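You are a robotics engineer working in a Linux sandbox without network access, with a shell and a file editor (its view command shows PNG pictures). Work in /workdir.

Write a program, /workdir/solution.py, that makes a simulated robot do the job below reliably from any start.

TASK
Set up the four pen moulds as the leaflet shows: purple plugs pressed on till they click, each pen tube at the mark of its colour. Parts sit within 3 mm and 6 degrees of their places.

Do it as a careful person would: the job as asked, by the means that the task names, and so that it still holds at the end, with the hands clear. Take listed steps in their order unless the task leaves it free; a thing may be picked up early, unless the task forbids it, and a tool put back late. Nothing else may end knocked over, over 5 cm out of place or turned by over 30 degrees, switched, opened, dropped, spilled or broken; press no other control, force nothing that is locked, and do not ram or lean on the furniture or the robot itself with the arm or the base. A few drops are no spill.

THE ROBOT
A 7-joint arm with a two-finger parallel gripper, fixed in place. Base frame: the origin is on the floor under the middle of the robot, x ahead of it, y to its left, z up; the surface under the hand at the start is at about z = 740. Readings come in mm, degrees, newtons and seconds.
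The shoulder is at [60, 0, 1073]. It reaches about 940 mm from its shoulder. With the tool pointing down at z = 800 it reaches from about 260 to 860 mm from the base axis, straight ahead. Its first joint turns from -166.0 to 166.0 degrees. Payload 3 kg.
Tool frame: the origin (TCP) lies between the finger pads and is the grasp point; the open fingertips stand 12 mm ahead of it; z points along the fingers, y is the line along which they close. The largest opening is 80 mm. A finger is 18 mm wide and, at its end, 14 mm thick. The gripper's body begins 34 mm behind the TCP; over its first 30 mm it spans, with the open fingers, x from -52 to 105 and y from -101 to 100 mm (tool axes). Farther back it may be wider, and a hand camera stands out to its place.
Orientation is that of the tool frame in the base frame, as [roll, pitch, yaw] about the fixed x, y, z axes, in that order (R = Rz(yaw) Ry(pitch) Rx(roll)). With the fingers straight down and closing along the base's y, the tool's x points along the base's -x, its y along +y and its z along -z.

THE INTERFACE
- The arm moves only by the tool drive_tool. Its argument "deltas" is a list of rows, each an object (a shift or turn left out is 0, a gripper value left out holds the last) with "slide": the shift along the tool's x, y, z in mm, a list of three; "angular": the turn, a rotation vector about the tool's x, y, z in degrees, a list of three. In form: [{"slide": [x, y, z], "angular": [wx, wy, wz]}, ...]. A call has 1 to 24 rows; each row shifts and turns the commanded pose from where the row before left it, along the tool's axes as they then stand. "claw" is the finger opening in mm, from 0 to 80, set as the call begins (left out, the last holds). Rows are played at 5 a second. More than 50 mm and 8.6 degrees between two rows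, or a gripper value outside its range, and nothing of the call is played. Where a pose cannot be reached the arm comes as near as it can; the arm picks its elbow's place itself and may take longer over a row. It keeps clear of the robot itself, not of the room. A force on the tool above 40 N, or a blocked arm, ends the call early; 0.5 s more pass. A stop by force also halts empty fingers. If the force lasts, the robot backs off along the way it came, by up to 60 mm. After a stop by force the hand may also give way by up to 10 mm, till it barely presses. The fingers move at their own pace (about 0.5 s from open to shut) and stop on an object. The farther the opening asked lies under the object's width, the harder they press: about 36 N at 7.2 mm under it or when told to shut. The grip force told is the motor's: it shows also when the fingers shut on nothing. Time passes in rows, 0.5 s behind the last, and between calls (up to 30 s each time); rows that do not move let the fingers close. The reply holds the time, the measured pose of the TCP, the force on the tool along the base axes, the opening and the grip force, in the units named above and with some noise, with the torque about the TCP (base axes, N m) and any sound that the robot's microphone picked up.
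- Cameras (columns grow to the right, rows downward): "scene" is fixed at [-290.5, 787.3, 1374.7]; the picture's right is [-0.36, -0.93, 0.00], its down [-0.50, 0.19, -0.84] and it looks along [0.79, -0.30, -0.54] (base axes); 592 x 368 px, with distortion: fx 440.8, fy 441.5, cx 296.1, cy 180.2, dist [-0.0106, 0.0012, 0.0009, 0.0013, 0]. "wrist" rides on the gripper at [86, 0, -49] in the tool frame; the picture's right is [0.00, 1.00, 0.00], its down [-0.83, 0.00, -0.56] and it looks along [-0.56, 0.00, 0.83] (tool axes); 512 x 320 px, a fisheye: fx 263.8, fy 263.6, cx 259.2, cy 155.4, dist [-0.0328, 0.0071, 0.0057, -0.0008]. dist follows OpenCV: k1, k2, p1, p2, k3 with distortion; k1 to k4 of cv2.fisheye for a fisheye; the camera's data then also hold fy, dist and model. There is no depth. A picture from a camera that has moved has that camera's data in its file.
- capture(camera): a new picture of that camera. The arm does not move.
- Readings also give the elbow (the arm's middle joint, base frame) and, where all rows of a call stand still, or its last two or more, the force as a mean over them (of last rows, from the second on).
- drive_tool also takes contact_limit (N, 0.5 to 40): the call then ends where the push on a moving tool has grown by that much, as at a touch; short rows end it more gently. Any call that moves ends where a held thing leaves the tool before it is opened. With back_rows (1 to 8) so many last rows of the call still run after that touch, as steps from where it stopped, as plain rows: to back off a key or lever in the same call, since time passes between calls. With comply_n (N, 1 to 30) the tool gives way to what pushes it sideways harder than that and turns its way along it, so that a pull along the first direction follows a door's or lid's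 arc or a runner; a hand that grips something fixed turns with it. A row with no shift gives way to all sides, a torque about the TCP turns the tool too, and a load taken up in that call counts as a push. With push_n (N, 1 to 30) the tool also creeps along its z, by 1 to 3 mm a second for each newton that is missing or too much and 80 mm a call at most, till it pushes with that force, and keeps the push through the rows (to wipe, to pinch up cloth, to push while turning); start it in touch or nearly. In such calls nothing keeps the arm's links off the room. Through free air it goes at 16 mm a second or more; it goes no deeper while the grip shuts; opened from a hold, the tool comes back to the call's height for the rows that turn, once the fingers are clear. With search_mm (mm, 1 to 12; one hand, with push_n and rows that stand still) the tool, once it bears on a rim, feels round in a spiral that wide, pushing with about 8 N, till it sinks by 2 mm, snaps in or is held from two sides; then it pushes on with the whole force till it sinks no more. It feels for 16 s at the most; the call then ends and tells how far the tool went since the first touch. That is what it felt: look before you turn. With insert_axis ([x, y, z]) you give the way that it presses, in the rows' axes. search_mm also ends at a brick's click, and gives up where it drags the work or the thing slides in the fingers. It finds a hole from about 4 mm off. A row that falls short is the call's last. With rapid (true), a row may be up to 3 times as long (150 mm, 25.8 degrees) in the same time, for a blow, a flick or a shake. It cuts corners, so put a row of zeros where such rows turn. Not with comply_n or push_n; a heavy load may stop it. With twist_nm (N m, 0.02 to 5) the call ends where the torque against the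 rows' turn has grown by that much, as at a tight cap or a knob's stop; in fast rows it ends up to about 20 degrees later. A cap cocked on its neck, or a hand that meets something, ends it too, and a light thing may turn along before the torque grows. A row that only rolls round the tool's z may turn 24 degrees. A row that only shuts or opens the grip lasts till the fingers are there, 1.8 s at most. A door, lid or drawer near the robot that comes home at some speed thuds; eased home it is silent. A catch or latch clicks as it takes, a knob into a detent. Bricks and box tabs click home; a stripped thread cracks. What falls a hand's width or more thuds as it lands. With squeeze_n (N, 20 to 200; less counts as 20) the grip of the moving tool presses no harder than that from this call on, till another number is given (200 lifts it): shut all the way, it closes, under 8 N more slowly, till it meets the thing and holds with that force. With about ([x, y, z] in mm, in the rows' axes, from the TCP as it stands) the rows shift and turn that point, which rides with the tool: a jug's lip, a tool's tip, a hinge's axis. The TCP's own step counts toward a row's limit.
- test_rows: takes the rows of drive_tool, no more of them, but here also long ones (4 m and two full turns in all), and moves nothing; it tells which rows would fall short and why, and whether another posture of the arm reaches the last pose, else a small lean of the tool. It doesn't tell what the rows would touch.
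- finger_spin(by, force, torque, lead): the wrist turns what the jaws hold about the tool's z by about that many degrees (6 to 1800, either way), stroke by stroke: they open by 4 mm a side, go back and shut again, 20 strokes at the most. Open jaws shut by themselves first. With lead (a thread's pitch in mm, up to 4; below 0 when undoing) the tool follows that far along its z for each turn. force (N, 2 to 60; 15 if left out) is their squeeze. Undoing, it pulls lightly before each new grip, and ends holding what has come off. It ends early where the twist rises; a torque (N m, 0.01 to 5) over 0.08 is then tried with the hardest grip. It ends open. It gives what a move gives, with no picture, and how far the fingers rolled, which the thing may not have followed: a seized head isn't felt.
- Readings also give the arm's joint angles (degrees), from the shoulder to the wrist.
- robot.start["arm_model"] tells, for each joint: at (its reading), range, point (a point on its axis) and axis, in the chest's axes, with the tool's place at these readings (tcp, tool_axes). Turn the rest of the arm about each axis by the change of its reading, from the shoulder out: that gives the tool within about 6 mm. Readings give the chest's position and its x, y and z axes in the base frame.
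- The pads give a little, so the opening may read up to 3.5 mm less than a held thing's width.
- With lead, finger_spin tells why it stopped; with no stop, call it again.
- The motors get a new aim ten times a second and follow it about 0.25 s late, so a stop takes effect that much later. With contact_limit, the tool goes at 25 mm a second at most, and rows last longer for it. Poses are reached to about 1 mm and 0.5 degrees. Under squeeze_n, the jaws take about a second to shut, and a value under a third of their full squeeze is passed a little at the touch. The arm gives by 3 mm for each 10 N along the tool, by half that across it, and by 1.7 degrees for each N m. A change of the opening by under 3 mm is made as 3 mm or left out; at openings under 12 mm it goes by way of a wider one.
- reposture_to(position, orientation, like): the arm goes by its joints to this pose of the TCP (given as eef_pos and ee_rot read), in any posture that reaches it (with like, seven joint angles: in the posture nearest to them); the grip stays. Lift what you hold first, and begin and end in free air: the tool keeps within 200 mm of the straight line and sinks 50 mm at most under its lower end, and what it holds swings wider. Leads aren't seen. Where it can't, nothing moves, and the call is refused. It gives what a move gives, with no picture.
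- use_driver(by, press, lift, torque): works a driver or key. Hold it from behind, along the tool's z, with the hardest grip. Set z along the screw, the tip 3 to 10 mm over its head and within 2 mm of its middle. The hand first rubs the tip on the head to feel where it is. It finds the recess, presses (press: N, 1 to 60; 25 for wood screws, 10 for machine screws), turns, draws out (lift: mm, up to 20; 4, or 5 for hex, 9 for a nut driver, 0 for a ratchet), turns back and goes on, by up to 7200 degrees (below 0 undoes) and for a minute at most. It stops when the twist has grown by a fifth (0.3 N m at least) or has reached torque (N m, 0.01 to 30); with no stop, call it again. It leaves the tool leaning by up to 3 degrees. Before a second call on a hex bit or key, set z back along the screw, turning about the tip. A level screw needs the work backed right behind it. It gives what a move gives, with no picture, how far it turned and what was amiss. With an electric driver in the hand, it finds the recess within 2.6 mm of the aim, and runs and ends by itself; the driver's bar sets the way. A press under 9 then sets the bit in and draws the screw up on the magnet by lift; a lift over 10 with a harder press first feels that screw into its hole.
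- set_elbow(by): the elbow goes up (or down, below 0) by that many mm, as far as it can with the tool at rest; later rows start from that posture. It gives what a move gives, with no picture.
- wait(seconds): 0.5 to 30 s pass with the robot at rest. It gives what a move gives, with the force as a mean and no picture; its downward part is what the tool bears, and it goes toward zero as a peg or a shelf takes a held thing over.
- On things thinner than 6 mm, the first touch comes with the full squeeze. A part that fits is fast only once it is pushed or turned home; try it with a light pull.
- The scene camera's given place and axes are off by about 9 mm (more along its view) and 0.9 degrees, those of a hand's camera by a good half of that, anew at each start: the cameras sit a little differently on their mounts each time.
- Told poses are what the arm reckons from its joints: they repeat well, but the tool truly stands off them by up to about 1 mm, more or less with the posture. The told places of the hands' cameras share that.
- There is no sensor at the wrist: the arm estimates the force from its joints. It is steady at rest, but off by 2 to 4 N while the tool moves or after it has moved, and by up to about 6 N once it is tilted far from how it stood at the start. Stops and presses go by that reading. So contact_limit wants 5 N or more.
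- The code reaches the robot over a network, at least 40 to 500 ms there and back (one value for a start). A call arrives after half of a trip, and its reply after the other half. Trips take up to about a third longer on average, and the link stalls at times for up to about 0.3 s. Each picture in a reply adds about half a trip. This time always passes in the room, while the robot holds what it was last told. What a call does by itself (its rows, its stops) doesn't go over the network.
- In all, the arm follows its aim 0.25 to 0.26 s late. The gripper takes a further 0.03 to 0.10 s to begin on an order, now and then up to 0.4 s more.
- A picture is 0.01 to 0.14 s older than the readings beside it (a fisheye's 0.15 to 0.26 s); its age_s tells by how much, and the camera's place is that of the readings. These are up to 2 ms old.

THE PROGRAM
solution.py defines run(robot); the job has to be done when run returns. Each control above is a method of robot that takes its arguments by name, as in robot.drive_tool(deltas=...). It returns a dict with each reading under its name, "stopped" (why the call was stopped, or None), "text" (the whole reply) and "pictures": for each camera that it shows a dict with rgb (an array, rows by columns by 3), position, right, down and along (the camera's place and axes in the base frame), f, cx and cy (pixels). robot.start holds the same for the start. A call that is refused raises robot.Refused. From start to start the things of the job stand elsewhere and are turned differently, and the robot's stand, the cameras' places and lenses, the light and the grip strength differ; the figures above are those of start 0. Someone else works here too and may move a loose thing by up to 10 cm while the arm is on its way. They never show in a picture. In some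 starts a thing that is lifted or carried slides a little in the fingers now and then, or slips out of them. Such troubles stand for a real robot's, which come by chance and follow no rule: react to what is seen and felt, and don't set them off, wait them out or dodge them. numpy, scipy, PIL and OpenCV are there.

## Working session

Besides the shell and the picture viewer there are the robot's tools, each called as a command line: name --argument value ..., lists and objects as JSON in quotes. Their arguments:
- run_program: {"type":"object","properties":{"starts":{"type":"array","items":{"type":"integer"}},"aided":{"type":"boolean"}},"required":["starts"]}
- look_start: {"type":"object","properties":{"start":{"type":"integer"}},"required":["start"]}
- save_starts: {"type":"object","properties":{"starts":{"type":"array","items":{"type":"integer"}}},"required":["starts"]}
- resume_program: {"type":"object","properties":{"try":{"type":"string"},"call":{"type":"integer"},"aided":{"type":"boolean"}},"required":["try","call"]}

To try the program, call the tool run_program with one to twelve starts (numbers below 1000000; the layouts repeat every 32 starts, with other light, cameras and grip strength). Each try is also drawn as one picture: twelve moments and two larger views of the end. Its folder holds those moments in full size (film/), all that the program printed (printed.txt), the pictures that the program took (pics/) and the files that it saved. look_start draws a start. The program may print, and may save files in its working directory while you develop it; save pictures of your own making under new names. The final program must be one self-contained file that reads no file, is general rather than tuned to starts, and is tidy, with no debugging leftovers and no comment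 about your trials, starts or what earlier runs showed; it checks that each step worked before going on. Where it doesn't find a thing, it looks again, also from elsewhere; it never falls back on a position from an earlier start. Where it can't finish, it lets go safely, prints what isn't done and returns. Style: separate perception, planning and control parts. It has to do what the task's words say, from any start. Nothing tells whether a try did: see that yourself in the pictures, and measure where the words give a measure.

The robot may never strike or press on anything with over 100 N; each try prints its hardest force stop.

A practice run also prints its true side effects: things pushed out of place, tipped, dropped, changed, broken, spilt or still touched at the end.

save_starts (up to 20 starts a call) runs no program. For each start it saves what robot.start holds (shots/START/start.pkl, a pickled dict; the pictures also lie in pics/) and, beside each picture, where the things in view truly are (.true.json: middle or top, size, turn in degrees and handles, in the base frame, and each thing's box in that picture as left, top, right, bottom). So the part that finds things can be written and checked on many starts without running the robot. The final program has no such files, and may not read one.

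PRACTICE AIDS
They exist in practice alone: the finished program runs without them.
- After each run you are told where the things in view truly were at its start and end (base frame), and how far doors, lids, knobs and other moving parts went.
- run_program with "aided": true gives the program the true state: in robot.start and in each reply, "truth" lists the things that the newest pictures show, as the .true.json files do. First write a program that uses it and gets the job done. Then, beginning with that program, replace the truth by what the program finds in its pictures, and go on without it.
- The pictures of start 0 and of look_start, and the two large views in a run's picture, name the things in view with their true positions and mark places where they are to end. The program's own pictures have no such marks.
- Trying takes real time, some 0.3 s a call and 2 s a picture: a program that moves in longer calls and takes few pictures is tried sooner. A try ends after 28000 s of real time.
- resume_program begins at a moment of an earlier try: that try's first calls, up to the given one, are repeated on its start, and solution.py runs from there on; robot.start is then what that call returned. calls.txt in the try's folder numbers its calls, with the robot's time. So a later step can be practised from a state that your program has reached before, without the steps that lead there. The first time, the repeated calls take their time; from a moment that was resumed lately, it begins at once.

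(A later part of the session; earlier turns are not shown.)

```bash
cd /workdir && cp bak/src_v1/* src/ && cat src/d1_fit.py src/d2_ground.py
```

```text
# ======================================================================================================
# Perception: exact poses
# ======================================================================================================

def silhouette(view, parts, grow=1.5):
    """The pixels that the parts cover."""
    mask = np.zeros(view.clear.shape, np.uint8)
    for part in parts:
        if view.camera.to_local(part.pose.p)[2] > 0:
            points = part.shape.skin
            hull = cv2.convexHull(view.project(part.pose.to_world(points + grow * unit(points))).astype(np.int32))
            cv2.fillConvexPoly(mask, hull, 1)
    return mask > 0


def fit_part(shape, pose, views, sigmas=(3, 3, 3, 5, 5), reaches=(4, 3, 2, 1.5)):
    """Refine a part's pose on the pictures' edges. `sigmas` are in its own axes: shifts, then tilts."""
    def contour(x, view, full):
        return shape.contour(pose.nudged(np.r_[x, 0]), view.camera.p, full)

    fit = fit_edges(contour, views, sigmas, reaches, contrast=0.015 if shape.clear else 0.03,
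                    smooth=5 if shape.clear else 0)
    return pose.nudged(np.r_[fit.x, 0]), fit


def fit_base(base, views, sigmas=(4, 4, 2, 2, 2, 3), reaches=(6, 4, 3, 2, 2), parts=(), calibrate=False):
    """Refine the base's pose on its marks and rim, where `parts` do not hide them; with `calibrate`, the
    camera's mount along with it."""
    seen = {view: view.sample(silhouette(view, parts, 3.0).astype(np.float32),
                              view.project(base.to_world(BASE_EDGES[0]))) < 0.5 for view in views}

    def contour(x, view, full):
        pose = base.nudged(x[:6])
        return pose.to_world(BASE_EDGES[0]), BASE_EDGES[1] @ pose.R.T, seen[view]

    def camera_of(x, view):
        return view.told.nudged(view.calibration.mount + x[6:]) if calibrate else view.camera

    fit = fit_edges(contour, views, list(sigmas) + [5, 5, 8, 1, 1, 1] * calibrate, reaches, camera_of)
    return base.nudged(fit.x[:6]), fit


def fit_held(shape, held, view, squash):
    """Refine where a part sits in the hand; `held` is its pose in the tool's frame, `squash` the share of its
    width that the fingers leave it."""
    eye = view.tool.to_local(view.camera.p)

    def contour(x, view, full):
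        points, tangents, seen = shape.contour(held.nudged(np.r_[x[:3], 0, x[3], 0]), eye, full, 1.2)
        scale = (1, squash + x[4] / 10, 1)
        return view.tool.to_world(points * scale), (tangents * scale) @ view.tool.R.T, seen

    fit = fit_edges(contour, [view], (1.5, 0.3, 3, 3, 0.6), (8, 5, 3, 2), contrast=0.015 if shape.clear else 0.03,
                    smooth=5 if shape.clear else 0)
    return held.nudged(np.r_[fit.x[:3], 0, fit.x[3], 0]), fit


def slide_in_hand(shape, held, view, squash):
    """How far a held part has slid toward its foot; None if it has swung round or is not to be seen."""
    pose, fit = fit_held(shape, held, view, squash)
    support = fit.support + (0.08 if shape.clear else 0.04)
    for slide in np.arange(3, 31, 3) if support < 0.85 else ():
        other, fit = fit_held(shape, held.shifted(-slide * held.axis), view, squash)
        if slide < 0.7 * shape.half + 6 and fit.count > 20 and fit.support > support:
            pose, support = other, fit.support
    ends = np.outer((-shape.half, shape.half), UP)
    sight = unit(held.to_world(ends) - view.tool.to_local(view.camera.p))

    def as_seen(shifts):
        """One picture tells little about depth."""
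        return (shifts - 0.8 * sight * (shifts * sight).sum(1, keepdims=True))[:, ::2].ravel()

    moved, per_mm = as_seen(pose.to_world(ends) - held.to_world(ends)), as_seen(np.tile(-held.axis, (2, 1)))
    slide = moved @ per_mm / (per_mm @ per_mm + 0.1)
    least = 0.42 if abs(slide) < 4 else 0.55 if shape.clear else 0.75
    if support < least or np.linalg.norm(moved - slide * per_mm) > 3.5:
        return None
    return slide if abs(slide) > 2.5 else 0.0


# ======================================================================================================
# Perception: the board and the base
# ======================================================================================================

def ramp(x, start, end):
    return np.clip((x - start) / (end - start), 0, 1).astype(np.float32)


class Grid:
    """A level raster in the axes of `frame`; rows run along its x, columns along its y."""

    def __init__(self, frame, low, high, cell):
        self.frame, self.low, self.cell = frame, np.array(low, float), cell
        self.xy = np.dstack(np.meshgrid(*(np.arange(a, b, cell) for a, b in zip(low, high)), indexing="ij"))
        self.shape = self.xy.shape[:2]

    def points(self, z=0.0):
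        return self.frame.to_world(np.dstack([self.xy, np.full(self.shape, z)]))

    def index(self, points):
        cells = np.rint((self.frame.to_local(points)[..., :2] - self.low) / self.cell).astype(int)
        return cells[..., 0].clip(0, self.shape[0] - 1), cells[..., 1].clip(0, self.shape[1] - 1)

    def gather(self, views, image_of, z=0.0):
        """What the pictures show at height z, near views counting most, and how well each cell is seen."""
        points, total, weight = self.points(z), 0.0, 0.0
        for view in views:
            pixels, image = view.project(points), np.atleast_3d(image_of(view))
            share = (view.sample(view.clear, pixels) * view.trust(points))[..., None]
            total, weight = total + share * np.atleast_3d(view.sample(image, pixels)), weight + share
        return (total / (weight + 0.02)).astype(np.float32), weight[..., 0].astype(np.float32)


def paints(view):
    """How much each pixel has the colour of a mark or tube (one layer a colour) and of a plug."""
    if "paints" not in view.cache:
        red, blue = view.chroma()
        view.cache["paints"] = np.dstack([
            ramp(red, 0.45, 0.8) * ramp(red + 0.8 * blue, 0.2, 0.5),
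            ramp(blue, -0.55, -0.85) * ramp(red + 0.5 * blue, 0.2, 0.0) * ramp(red, -0.15, 0.0),
            ramp(red, -0.25, -0.5) * ramp(blue, 0.0, -0.2),
            ramp(blue - red, 0.45, 0.75) * ramp(red, 0.0, -0.15) * ramp(blue, 0.1, 0.3),
            ramp(red, 0.03, 0.11) * ramp(blue, 0.12, 0.25)])
    return view.cache["paints"]


def find_board(views, height):
    """The dark work board's rough pose: the best place for a dark, cool rectangle on the table."""
    def darkness(view):
        value = np.log((view.rgb[..., 0] + 6) / (view.rgb[..., 2] + 6)) + 0.5 * np.log(view.rgb.mean(2) + 6)
        return np.clip(2 * (np.percentile(value[view.clear > 0], 60) - value), -0.5, 1).astype(np.float32)

    def box(image, margin):
        size = tuple(int(2 * (half + margin) / grid.cell) | 1 for half in BOARD_HALF[::-1])
        return cv2.boxFilter(image, -1, size, normalize=False, borderType=cv2.BORDER_CONSTANT)

    grid = Grid(Pose(height * UP, np.eye(3)), (-1200, -1200), (1201, 1201), 6.0)
    dark, seen = grid.gather(views, darkness)
    seen = (seen > 0.05).astype(np.float32)
    x, y = grid.xy[..., 0], grid.xy[..., 1]
    best = (-np.inf, None)
    for heading in np.arange(-90, 90, 1.5):
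        spin = cv2.getRotationMatrix2D(((grid.shape[0] - 1) / 2,) * 2, -heading, 1)
        value, count = (cv2.warpAffine(image, spin, grid.shape) for image in (dark[..., 0] * seen, seen))
        inner, area = box(value, 0), box(count, 0)
        score = inner / (area + 100) - (box(value, 50) - inner) / (box(count, 50) - area + 100)
        score *= np.minimum(area * grid.cell ** 2 / (2.8 * BOARD_HALF.prod()), 1)
        score[(x < 300) | (x > 950) | (np.abs(y) > 500)] = -np.inf
        cell = np.unravel_index(score.argmax(), score.shape)
        if score[cell] > best[0]:
            best = (score[cell], Pose(height * UP, turn(heading * UP)).nudged(np.r_[grid.xy[cell], np.zeros(4)]))
    return best[1]


def fit_board(board, views, sigmas=(8, 8, 2, 0, 0, 1.5), reaches=(14, 10, 6, 3, 2, 2)):
    points, tangents = rectangle_edges((0, 0), BOARD_HALF - 0.4, (12, 40), 0.9)
    outward = unit(points * (1 - tangents) * (1, 1, 0))

    def contour(x, view, full):
        side_shows = ((board.to_local(view.camera.p) - points) * outward).sum(1) > 0
        edge = board.nudged(x).to_world(points - np.outer(side_shows, UP) * BOARD_HEIGHT)
        return edge, tangents @ board.R.T, np.linalg.norm(edge - view.camera.p, axis=1) < 420

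    fit = fit_edges(contour, views, sigmas, reaches, contrast=0.1)
    return board.nudged(fit.x), fit


def find_base(board, views):
    """The base's rough pose from the row of its four marks, or None."""
    grid = Grid(board, *WORK_AREA, 4.0)
    marks = cv2.blur(grid.gather(views, lambda view: paints(view)[..., :4], BASE_HEIGHT)[0], (5, 5))
    best = (0.12, None)
    for heading in np.arange(0, 360, 3.0):
        R = turn(heading * UP)
        shifts = np.c_[STATION_X, np.full(4, MARK_Y)] @ R[:2, :2].T / grid.cell
        found = np.array([cv2.warpAffine(marks[..., k], np.array([[1, 0, -dy], [0, 1, -dx]]), grid.shape[::-1])
                          for k, (dx, dy) in enumerate(shifts)])
        score = (np.sort(found, 0)[:3] + 0.01).prod(0) ** (1 / 3)
        cell = np.unravel_index(score.argmax(), score.shape)
        if score[cell] > best[0]:
            best = (score[cell], board @ Pose(np.r_[grid.xy[cell], BASE_HEIGHT], R))
    return best[1]


def calibrate(base, views, side_views):
    """Correct the hand camera's mount and colour cast on the base's marks. Gives the base's pose and fit.

    `views` look straight at the base; `side_views`, which have it off their middle, tell the camera's roll.
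    """
    calibration, marks = views[0].calibration, np.c_[STATION_X, np.full(4, MARK_Y), np.zeros(4)]
    sightings = []
    for view, k in itertools.product(views, range(4)):
        where = base.to_world(marks[k])
        _, _, stats, middles = cv2.connectedComponentsWithStats((paints(view)[..., k] > 0.4).astype(np.uint8))
        scale = view.scale_at(where)
        off = np.linalg.norm(middles - view.project(where), axis=1) / scale
        off[np.abs(np.log(stats[:, 4] / (4 * MARK_HALF.prod() * scale ** 2))) > 0.8] = np.inf
        if off.min() < 30:
            sightings.append((view, marks[k], middles[off.argmin()]))

    def misses(x):
        pose = base.nudged(x[:6])
        return np.concatenate([x / (10, 10, 2, 2, 2, 4, 6, 6, 8, 1, 1, 1)] + [
            view.project(pose.to_world(mark), view.told.nudged(calibration.mount + x[6:])) - pixel
            for view, mark, pixel in sightings])

    x = optimize.least_squares(misses, np.zeros(12), loss="soft_l1").x
    calibration.mount += x[6:]
    base = base.nudged(x[:6])
    for chosen in (views, views + side_views):
        base, fit = fit_base(base, chosen, reaches=(4, 3, 2, 2), calibrate=True)
        calibration.mount += fit.x[6:]
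    for view in views + side_views:
        view.recalibrate()
    calibration.white = white_of(base, views)
    return base, fit


def white_of(base, views):
    """The colour cast of the pictures, read from the base's white top."""
    points = base.to_world([(x, 32, 0) for x in range(-115, 116, 10)])
    colours = np.vstack([view.sample(view.rgb, view.project(points))[view.sees(points)] for view in views])
    colours = colours[colours.max(1) < 245]
    return np.median(colours / colours.mean(1, keepdims=True), 0) if len(colours) else np.ones(3)


def find_leaflet(grid, foreign):
    """The pose of the leaflet's foot and how well it fits: the best place for an edge of its width in a map of
    what is not bare table."""
    offsets, best = np.moveaxis(np.mgrid[-50:51, -50:51], 0, -1) * grid.cell, (None, -np.inf)
    for heading in np.arange(-30, 31, 1.0):
        depth, aside = np.moveaxis(offsets @ turn(heading * UP)[:2, :2], -1, 0)
        inside = ramp(depth, -3, 3) * ramp(np.abs(aside) - LEAFLET_HALF, 3, -3) * (depth < 50)
        around = (1 - inside) * (np.abs(depth - 15) < 35) * (np.abs(aside) < LEAFLET_HALF + 20)
        score = cv2.filter2D(foreign.astype(np.float32), -1, inside / inside.sum() - around / around.sum())
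        cell = np.unravel_index(np.where(np.abs(grid.xy[..., 1]) < 200, score, -1).argmax(), score.shape)
        if score[cell] > best[1]:
            best = (grid.frame.nudged(np.r_[grid.xy[cell], 0, 0, 0, heading]), score[cell])
    return best
```

```bash
cd /workdir && cat src/d3_parts.py src/d4_seat.py
```

```text
# ======================================================================================================
# Perception: the loose parts
# ======================================================================================================

@dataclass(eq=False)
class Part:
    kind: str
    pose: Pose
    colour: int = None      # a tube's colour, as the number of its station
    station: int = None     # where on the base it stands, once it does
    score: float = 0.0
    moves: int = 0          # how often it has been set down again
    seen_near: bool = False

    @property
    def shape(self):
        return SHAPES[self.kind]

    @property
    def tilt(self):
        return angle_between(self.pose.axis, UP)

    @property
    def layer(self):
        return self.colour if self.kind == "tube" else LAYER[self.kind]

    def __str__(self):
        return f"{COLOURS[self.colour]} tube" if self.kind == "tube" else self.kind


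LEAST_SCORE, SURE_SCORE = 0.3, 0.45
LAYER = {"plug": 4, "stopper": 5, "sleeve": 6}
RESTING_TILTS = {"plug": (0, 120), "tube": (0, 90), "stopper": (0, 91, 180), "sleeve": (0, 90)}
LEANING_TILTS = {"plug": (22, 33, 95), "tube": (75,), "stopper": (60, 120), "sleeve": (79,)}


class Scene:
    """The board with its low wooden fixtures, the base, and the parts."""

    def __init__(self, board, base, views):
        self.board, self.base, self.parts = board, base, []
        self.grid = Grid(board, -BOARD_HALF, BOARD_HALF + 1, 2.0)

        def wood(view):
            red, blue = view.chroma()
            plain = 1 - ramp(paints(view).max(2), 0.05, 0.3)
            return np.dstack([ramp(red - blue, 0.15, 0.3) * plain, plain])

        low, high = (self.grid.gather(views, wood, z)[0] for z in (2, FIXTURE_HEIGHT - 3))
        wooden = np.minimum(low[..., 0] / (low[..., 1] + 0.1), high[..., 0] / (high[..., 1] + 0.1)) > 0.5
        wooden = ndimage.binary_fill_holes(np.pad(wooden[3:-3, 3:-3], 3))
        self.blocks = ndimage.binary_opening(wooden, np.ones((12, 12)))
        self.fixtures = ndimage.binary_dilation(wooden)
        self.room = Grid(board, (-460, -800), (520, 800), 5.0)
        self.clutter = np.zeros(self.room.shape, np.float32)

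    def map_clutter(self, views):
        """For each cell of the room, the height of what stands there behind the board."""
        def tone(view):
            red, blue = view.chroma()
            return blue - red

        x = self.room.xy[..., 0]
        tones = self.room.gather(views, tone, -BOARD_HEIGHT)[0]
        strips = np.abs(np.abs(x[:, 0]) - BOARD_HALF[0] - 35) < 20
        table_tone = ndimage.median_filter(np.median(tones[strips, :, 0], 0), 41)       # along the board

        def bare(view):
            rays, value = view.rays(), cv2.blur(tone(view), (5, 5))
            own = view.covered_by(rays, self.base, np.r_[-BASE_HALF - 5, -BASE_HEIGHT], np.r_[BASE_HALF + 5, 9])
            own |= silhouette(view, self.parts, 5)
            wanted = table_tone[self.room.index(view.hits(rays, self.table))[1]]
            greyest = np.where(view.rgb[..., 0] > 235, 0.3, 0.5) * np.median(table_tone)
            warmest = np.minimum(wanted, np.median(table_tone)) - 0.15
            return (own | (value > warmest) & (value < greyest)).astype(np.float32)

        share, seen = self.room.gather(views, bare, -BOARD_HEIGHT)
        foreign = ((seen < 0.03) | (share[..., 0] * (seen + 0.02) < 0.25 * seen)) & (x > BOARD_HALF[0] + 20)
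        foot, match = find_leaflet(self.room, foreign)
        depth, aside, _ = np.moveaxis(foot.to_local(self.room.points()) + (7, 0, 0), -1, 0)
        piles = ndimage.binary_opening(np.pad(foreign, 9, "edge"), np.ones((9, 9)))[9:-9, 9:-9]
        piles = ndimage.binary_dilation(np.maximum.accumulate(piles, axis=0))
        height = np.where((depth > 0) & (np.abs(aside) < LEAFLET_HALF + 8),
                          np.minimum(LEAFLET_SLOPE * depth, LEAFLET_HEIGHT),
                          piles * (PILE_HEIGHT if match > 0.5 else LEAFLET_HEIGHT))
        self.clutter = (self.table + height).astype(np.float32) * (height > 0)

    def over_clutter(self, points):
        """How far the nearest of the points is above the clutter, which is taken a little wider for this."""
        return (points[:, 2] - cv2.dilate(self.clutter, np.ones((3, 3)))[self.room.index(points)]).min()

    @property
    def table(self):
        return self.board.p[2] - BOARD_HEIGHT

    def ground(self, points):
        """The height of what a part could rest on, under each point."""
        on_board = (np.abs(self.board.to_local(points)[..., :2]) < BOARD_HALF).all(-1)
        height = self.table + on_board * (BOARD_HEIGHT + FIXTURE_HEIGHT * self.blocks[self.grid.index(points)])
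        top = self.base.p[2] - (points - self.base.p)[..., :2] @ self.base.axis[:2] / self.base.axis[2]
        local = self.base.to_local(np.concatenate([points[..., :2], top[..., None]], -1))
        return np.where((np.abs(local[..., :2]) < BASE_HALF).all(-1), top, height)

    def settled(self, shape, middles, R):
        """The middles, moved up or down till the lowest spot of parts with the axes R is on the ground."""
        feelers = shape.feelers @ R.T
        lowest = feelers[feelers[:, 2] < feelers[:, 2].min() + 1.5]
        spot = np.r_[lowest[:, :2].mean(0), lowest[:, 2].min()]
        return middles + (self.ground(middles + spot) - middles[..., 2] - spot[2])[..., None] * UP

    def over_step(self, shape, middles, R, slack=0.0):
        """How far parts, shrunk by `slack`, clear ground that is higher than their lowest spot."""
        points = middles[..., None, :] + (shape.feelers - slack * unit(shape.feelers)) @ R.T
        ground = self.ground(points)
        raised = ground > points[..., 2].min(-1, keepdims=True) + 4
        return np.where(raised, points[..., 2] - ground, np.inf).min(-1)

    def pin(self, station):
        """The foot of a station's pin, with the base's axes."""
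        return self.base.nudged(np.array([STATION_X[station], PIN_Y, 0, 0, 0, 0]))

    def seat(self, kind, station):
        """Where a part belongs at a station."""
        return self.pin(station).shifted((SEAT[kind] + SHAPES[kind].half) * self.base.axis)

    def move_base(self, base):
        for part in self.mounted():
            part.pose = base @ self.base.inverse() @ part.pose
        self.base = base

    def loose(self):
        return [part for part in self.parts if part.station is None]

    def mounted(self):
        return [part for part in self.parts if part.station is not None]

    def stack(self, station):
        return {part.kind: part for part in self.parts if part.station == station}

    def layers(self):
        """How many of the leaflet's steps are done at all four stations."""
        return min(len(self.stack(station)) for station in range(4))

    def evidence(self, view):
        """Per pixel and layer, how much it looks like that sort of part, and whether that can be told."""
        if "evidence" not in view.cache:
            view.cache["evidence"] = self._evidence(view)
        return view.cache["evidence"]

    def _evidence(self, view):
        rays, eye = view.rays(), view.camera.p

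        def hit(z):
            return view.hits(rays, self.board.p[2] + z)

        marks = view.covered_by(rays, self.base, (-BASE_HALF[0], -BASE_HALF[1], -1),
                                (BASE_HALF[0], MARK_Y + MARK_HALF[1] + 2, 1))
        on_base = view.covered_by(rays, self.base, np.r_[-BASE_HALF - 2, -BASE_HEIGHT], np.r_[BASE_HALF + 2, 1])
        free = (view.clear > 0) & (paints(view).max(2) < 0.3) & ~on_base
        for z in (0, FIXTURE_HEIGHT / 2, FIXTURE_HEIGHT):
            free &= ~self.fixtures[self.grid.index(hit(z))]
        on_board = view.covered_by(rays, self.board, np.r_[-BOARD_HALF, -BOARD_HEIGHT], np.r_[BOARD_HALF, 0])
        spot = self.board.to_local(hit(-BOARD_HEIGHT))[..., :2]
        red, blue = view.chroma()
        light = np.log(view.rgb.mean(2) + 4)
        pale = free & ~on_board & (blue - red > -0.25) & (light > np.median(light[free]) + 0.15)
        patches, count = ndimage.label(ndimage.binary_opening(pale, iterations=2))
        footprint = ((hit(0) - eye) ** 2).sum(2) / view.focal.prod()
        clutter = (np.r_[0, ndimage.sum(footprint, patches, np.arange(count) + 1)] > 7000)[patches]
        on_table = ~on_board & (spot > WORK_AREA[0]).all(2) & (spot < WORK_AREA[1]).all(2)
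        clutter = ndimage.binary_dilation(clutter, iterations=4)
        on_table &= ~clutter
        over_table = ndimage.binary_erosion(on_table & ~on_base, iterations=2)
        on_board, on_table = (ndimage.binary_erosion(mask & free, iterations=2) for mask in (on_board, on_table))

        zoom = np.clip(280 / (eye[2] - self.table), 1, 2.2)
        lighter = light - ground_value(light, on_board, 0.08, zoom)
        greyer = ramp(blue - red - ground_value(blue - red, on_table, 0.06, zoom), 0.12, 0.3)
        paler = light - ground_value(light, on_table & (greyer < 0.1), 0.15, zoom)
        neutral = ramp(np.abs(blue - red), 0.3, 0.18)
        white = np.where(on_board, ramp(lighter, 0.55, 0.9) * neutral, on_table * greyer * ramp(paler, 0.15, 0.4))
        near = int(16 * view.focal[0] / (eye[2] - self.table + 60)) | 1
        by_white = cv2.dilate(cv2.blur(white, (3, 3)), cv2.getStructuringElement(cv2.MORPH_ELLIPSE, (near, near)))
        stopper = np.maximum(white, 0.8 * by_white * np.where(on_board, ramp(lighter, 0.25, 0.6), on_table * greyer))
        sleeve = np.where(on_board, ramp(lighter, 0.04, 0.28) * ramp(lighter, 1.2, 0.8) * neutral,
                          on_table * greyer * ramp(paler, 0.6, 0.3))
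        coloured = paints(view).copy()      # the wood's warm light dulls the green and blue tubes
        dull = np.dstack([ramp(red, 0.05, -0.15) * ramp(blue, -0.1, -0.25),
                          ramp(blue, -0.1, 0.08) * ramp(red, 0.16, 0.08)])
        coloured[..., 2:4] = np.maximum(coloured[..., 2:4], dull * (over_table * ramp(paler, -0.15, -0.4))[..., None])
        known = np.dstack([view.clear * ~marks] * 4 + [view.clear] + [on_board | on_table | clutter] * 2)
        known = known.astype(np.float32)
        return np.dstack([coloured, stopper, sleeve]).astype(np.float32) * known, known


def ground_value(value, mask, tolerance, zoom):
    """The slowly changing value of the ground inside `mask`, unmoved by things that rise above it."""
    weight = mask.astype(np.float32)
    for sigma in (12, 7, 5, 5):
        total, share = (cv2.GaussianBlur(cv2.resize(image.astype(np.float32), None, fx=0.25, fy=0.25,
                                                    interpolation=cv2.INTER_AREA), (0, 0), sigma * zoom)
                        for image in (weight * value, weight))
        ground = cv2.resize(total / (share + 1e-6), value.shape[::-1])
        rise = (value - ground) / tolerance
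        weight = mask / (1 + np.where(rise > 0, rise, rise / 3) ** 2) ** 2
    return ground


def ridges(view, height):
    """How much each pixel lies on a thin bright line, such as a clear sleeve's rim at that height."""
    if "ridges" not in view.cache:
        width = int(np.clip(5.5 * view.focal[0] / max(view.camera.p[2] - height, 1) + 1, 5, 15)) | 1
        lines = cv2.morphologyEx(np.log(view.rgb[..., 2] + 4), cv2.MORPH_TOPHAT,
                                 cv2.getStructuringElement(cv2.MORPH_ELLIPSE, (width, width)))
        view.cache["ridges"] = ramp(lines, 0.03, 0.18)
    return view.cache["ridges"]


class Finder:
    """Searches a set of pictures for one sort of part; what other parts cover is left out."""

    def __init__(self, scene, views, kind, layer, others):
        self.scene, self.views, self.shape, self.kind = scene, views, SHAPES[kind], kind
        self.images = {view: np.dstack([image[..., layer] for image in scene.evidence(view)]) for view in views}
        for view, image in self.images.items():
            image[silhouette(view, [part for part in others if self.shape.clear or not part.shape.clear])] = 0

    def scores(self, middles, axes):
        """For many poses, how well the evidence fills the outline and ends there: 1 is perfect."""
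        shape = self.shape
        heights = np.linspace(-0.8, 0.8, 4) * shape.half
        widths = np.array([shape.radius_at(np.linspace(z - 3, z + 3, 5)).max() + 3.5 for z in heights])
        total, weight = np.zeros(len(middles)), np.zeros(len(middles))
        for view, image in self.images.items():
            trust = view.trust(middles)
            use = np.flatnonzero((trust > 0.15) & view.sees(middles))
            if not len(use):
                continue
            middle, axis = middles[use, None], axes[use, None]
            sight = unit(middle - view.camera.p)
            across = unit(np.cross(axis, sight) + 1e-6)
            third = np.cross(across, axis)
            inside = middle + shape.probes[:, :1] * across + shape.probes[:, 1:2] * third + shape.probes[:, 2:] * axis
            beside = [middle + heights[:, None] * axis + side * widths[:, None] * across for side in (-1, 1)]
            ends = [middle + side * (shape.half * axis + (3.5 + radius * np.abs((axis * sight).sum(2, keepdims=True)))
                                     * np.cross(sight, across))
                    for side, radius in ((-1, shape.radii[0]), (1, shape.radii[-1]))]
            values = view.sample(image, view.project(np.concatenate([inside, *beside, *ends, *ends], 1)))
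            if self.kind == "tube":
                values[:, :len(shape.probes)] *= self._through_wall((axis * sight).sum(2), (third * sight).sum(2))
            fill, rim = values[:, :len(shape.probes)].mean(1), values[:, len(shape.probes):].mean(1)
            total[use] += trust[use] * (fill[:, 0] - fill[:, 1] * 0.8 * rim[:, 0] / (rim[:, 1] + 0.1))
            weight[use] += trust[use] * fill[:, 1]
        return total / (weight + 0.25 * min(len(self.views) / 4, 1))

    def _through_wall(self, along, aslant):
        """Which probes are seen through a tube's painted wall, and not through its bare end."""
        x, y, z = self.shape.probes.T
        at_end = y - (self.shape.half + z * np.sign(along)) * aslant / (np.abs(along) + 1e-6)
        return (np.hypot(x, at_end) > self.shape.radius + 1)[..., None]

    def score(self, pose):
        return float(self.scores(pose.p[None], pose.axis[None])[0])

    def guesses(self, area, count):
        """The likeliest resting poses in an area of the board's frame, apart from each other."""
        scene, shape = self.scene, self.shape
        grid = Grid(scene.board, *area, 3.0)
        levels = np.linspace(-8, 0.8 * shape.length, 7)
        seen = np.array([grid.gather(self.views, self.images.get, z)[0] for z in levels])
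        seen = seen[..., 0] / (seen[..., 1] + 0.15)
        found = []
        for tilt in RESTING_TILTS[self.kind] + LEANING_TILTS[self.kind]:
            rise = abs(np.cos(np.radians(tilt))) * shape.length + np.sin(np.radians(tilt)) * 1.6 * shape.radius
            likely = ndimage.gaussian_filter(seen[levels < max(rise - 6, 3)].mean(0), 0.45 * shape.radius / grid.cell)
            peaks = ndimage.maximum_filter(likely, int(shape.length / grid.cell))
            rank = np.where((likely > 0.1) & (likely > 0.6 * peaks), likely / (peaks + 0.3), 0).ravel()
            headings = np.arange(0, 180 if tilt == 90 else 360, 15.0) if 0 < tilt < 180 else [0]
            cells = np.argsort(-rank)[:min(np.count_nonzero(rank), 2400 * count // len(headings))]
            spots = grid.points().reshape(-1, 3)[cells]
            for heading in headings:
                R = turn(heading * UP) @ turn([0, tilt, 0])
                middles = scene.settled(shape, spots, R)
                middles = middles[scene.over_step(shape, middles, R, 2.5) > -3]
                if tilt in LEANING_TILTS[self.kind]:
                    middles = middles[scene.over_step(shape, middles, R) < 4]
                axes = np.tile(R[:, 2], (len(middles), 1))
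                prior = 1.1 if tilt == 0 else 1.0 if tilt in RESTING_TILTS[self.kind] else 0.9
                found.append((prior * self.scores(middles, axes), middles, axes))
        scores, middles, axes = (np.concatenate(column) for column in zip(*found))
        best, crowd, twins = [], np.zeros(len(scores)), np.zeros(len(scores))
        while len(best) < 4 * count and len(scores) and scores.max() > 0.12:
            top = scores.argmax()
            best.append(Pose(middles[top], frame_along(axes[top])))
            apart, alike = np.linalg.norm(middles - middles[top], axis=1), axes @ axes[top]
            crowd += apart < 0.6 * shape.length
            twins += (apart < 0.6 * shape.length) & (np.abs(axes[:, 2] - axes[top, 2]) < 0.01)
            same = (apart < 1.2 * shape.radius) & ((np.abs(alike) if shape.bore else alike) > 0.9)
            scores[same | (crowd >= 4) | (twins >= 2)] = 0
        return best

    def refine(self, pose, slack=3.0):
        """Fit a pose on the edges, and lay it flat or upright where it nearly is. Gives it with its score."""
        shape = self.shape
        views = [view for view in self.views if view.trust(pose.p) > 0.3 and view.sees(pose.p)]
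        views = sorted(views, key=lambda view: -view.trust(pose.p))[:7]
        if not views:
            return pose, 0.0
        reaches = tuple(r * max(views[0].scale_at(pose.p), 1) ** 0.7 for r in (slack + 1, 3, 2, 1.5))
        pose, fit = fit_part(shape, pose, views, (slack,) * 3 + (2 * slack,) * 2, reaches)
        sight = unit(sum(view.trust(pose.p) * unit(pose.p - view.camera.p) for view in views))
        found = [(pose, fit, 0.85 if abs(self.scene.over_step(shape, pose.p, pose.R)) < 4 else 0.6)]
        for resting in RESTING_TILTS[self.kind]:
            R = turn(np.degrees(np.arctan2(pose.axis[1], pose.axis[0])) * UP) @ turn([0, resting, 0])
            middle = self.scene.settled(shape, pose.p, R)
            if angle_between(pose.axis, R[:, 2]) < 9 and -12 < pose.p[2] - middle[2] < 3.5:
                middle = pose.p + sight * (middle[2] - pose.p[2]) / min(sight[2], -0.5)
                sigmas = (0.3, 2, 2, 3, 0) if 0 < resting < 180 else (2, 2, 0.3, 0, 0)
                belief = 0.9 if resting == 180 else 1.0
                found.append((*fit_part(shape, Pose(middle, R), views, sigmas, reaches[-3:]), belief))
        return max(((pose, self.score(pose) * (0.4 + fit.support) * belief) for pose, fit, belief in found),
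                   key=lambda item: item[1])


def rim_score(scene, views, pose):
    """How clearly a standing sleeve's upper rim shows, as a thin bright ring."""
    shape, total, weight = SHAPES["sleeve"], 0.0, 0.3
    top = pose.p + np.sign(pose.axis[2]) * shape.half * pose.axis
    angles = np.linspace(0, 2 * np.pi, 32, endpoint=False)
    ring = np.outer(np.cos(angles), pose.R[:, 0]) + np.outer(np.sin(angles), pose.R[:, 1])
    rings = top + ((shape.radius + shape.bore) / 2 + np.array([0, -3.5, 3.5]))[:, None, None] * ring
    for view in views:
        share = view.trust(top) * view.sees(rings).all(0)
        on, within, around = view.sample(ridges(view, scene.board.p[2] + shape.length), view.project(rings))
        total, weight = total + (share * (on - (within + around) / 2)).mean(), weight + share.mean()
    return total / weight


class SleeveFinder(Finder):
    """A standing clear sleeve may show nothing but its upper rim."""

    def score(self, pose):
        return super().score(pose) + (rim_score(self.scene, self.views, pose) if abs(pose.axis[2]) > 0.95 else 0)

    def guesses(self, area, count):
        shape, grid = self.shape, Grid(self.scene.board, *area, 1.25)
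        off = np.hypot(*np.mgrid[-16:17, -16:17]) * grid.cell - (shape.radius + shape.bore) / 2
        on, beside = np.exp(-(off / 1.2) ** 2), np.exp(-((np.abs(off) - 3.5) / 1.2) ** 2)
        top = self.scene.board.p[2] + shape.length
        lines = grid.gather(self.views, lambda view: ridges(view, top), shape.length)[0][..., 0]
        rings = cv2.filter2D(lines, -1, (on / on.sum() - beside / beside.sum()).astype(np.float32))
        peaks = (rings == ndimage.maximum_filter(rings, 21)) & (rings > 0.08)
        middles = grid.points(shape.half)[peaks][np.argsort(-rings[peaks])[:count + 2]]
        return [Pose(p, np.eye(3)) for p in middles] + super().guesses(area, count)


def finder_for(scene, views, part, others):
    return (SleeveFinder if part.shape.clear else Finder)(scene, views, part.kind, part.layer, others)


def overlap(a, b):
    return b.shape.holds(b.pose.to_local(a.pose.to_world(a.shape.probes * (0.7, 0.7, 1))), -0.5).any()


def find_loose(scene, views, kind, colour, count, others, area=WORK_AREA):
    """Up to `count` loose parts of one sort, the surest first, that do not overlap `others`."""
    finder = finder_for(scene, views, Part(kind, None, colour), others)
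    candidates = [Part(kind, pose, colour, None, score)
                  for pose, score in map(finder.refine, finder.guesses(area, count + 1))]
    found = []
    for part in sorted(candidates, key=lambda part: -part.score):
        if len(found) < count and part.score > LEAST_SCORE and not any(overlap(part, b) for b in others + found):
            found.append(part)
    return found


def find_all_loose(scene, views):
    """All parts that are not mounted yet, as far as the pictures show them."""
    mounted, found = scene.mounted(), []
    for kind in ORDER:
        for colour in range(4) if kind == "tube" else [None]:
            count = (1 if kind == "tube" else 4) - sum(p.kind == kind and p.colour == colour for p in mounted)
            found += find_loose(scene, views, kind, colour, count, mounted + found) if count else []
    return found


def find_again(scene, views, part, reach=45.0):
    """A loose part's pose and score in new pictures, searched for around its last known place."""
    others = [other for other in scene.parts if other is not part]
    finder, middle = finder_for(scene, views, part, others), scene.board.to_local(part.pose.p)[:2]
    found = [finder.refine(pose) for pose in [part.pose] + finder.guesses((middle - reach, middle + reach), 2)]
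    found = [(pose, score) for pose, score in found if not any(overlap(Part(part.kind, pose), b) for b in others)]
    return max(found, key=lambda item: item[1], default=(part.pose, 0.0))


def shows(scene, view, part, pose):
    """Whether one picture on its own shows a loose part at a pose, by its colour or by its edges."""
    finder = finder_for(scene, [view], part, [other for other in scene.parts if other is not part])
    return finder.score(pose) + fit_part(part.shape, pose, [view], (0.5, 0.5, 0.5, 1, 1), (2, 1.5))[1].support > 0.6


# ======================================================================================================
# Perception: the moulds
# ======================================================================================================

BASE_SUPPORT = 0.72
SEATED = 2.0        # how far above its seat a part may be seen


def showing(scene, kind, station):
    """The shape and pose of what shows of a mounted part."""
    seat = scene.seat(kind, station)
    if kind != "stopper":
        return SHAPES[kind], seat
    return STOPPER_HEAD, seat.shifted((SHAPES[kind].half - STOPPER_HEAD.half) * seat.axis)


def follow_base(scene, view):
    """Correct the base's place on the board by one picture. False if the picture does not show it there."""
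    base, fit = fit_base(scene.base, [view], (1, 1, 0, 0, 0, 0.3), (5, 3, 2), scene.parts)
    if fit.count >= 30 and fit.support > BASE_SUPPORT:
        scene.move_base(base)
        return True
    return fit.count < 30


def refit_base(scene, base, views, slack=1.0):
    """The best of several fits, since the base's rim and its marks run close together."""
    fits = [fit_base(base.shifted(aside * base.R[:, 1]), views, slack * np.array([2, 2, 1, 1, 1, 1]),
                     (5 * slack, 3 * slack, 3, 2, 2), scene.parts) for aside in (0, -4, 4)]
    return max(fits, key=lambda item: item[1].support)


def paint_share(views, shape, pose, layer):
    """How much of a part's middle shows in one of the paints."""
    points = pose.to_world(shape.probes * (0.7, 0.7, 1))
    values = np.concatenate([view.sample(paints(view), view.project(points))[view.sees(points), layer]
                             for view in views])
    return values.mean() if len(values) else 0.0


def height_over_seat(scene, views, part):
    """How far above its seat a mounted part stands; None if the pictures do not show it."""
    shape, seat = showing(scene, part.kind, part.station)
    least, found = (0.52 if shape.clear else 0.65) + 0.1 * (len(views) == 1), []
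    for height in (0, 4, 8):
        pose, fit = fit_part(shape, seat.shifted(height * seat.axis), views, (0.8, 0.8, 1, 1.2, 1.2), (3, 2, 1.5))
        score = fit.support
        if shape.clear:
            score += rim_score(scene, views, pose)
        elif part.kind != "stopper":
            score += 0.5 * paint_share(views, shape, pose, part.layer)
        if fit.count > 30 and score > least and (pose.p - seat.p) @ seat.axis > -2.5:
            found.append((score - 0.01 * height, (pose.p - seat.p) @ seat.axis))
    return max(found)[1] if found else None
```

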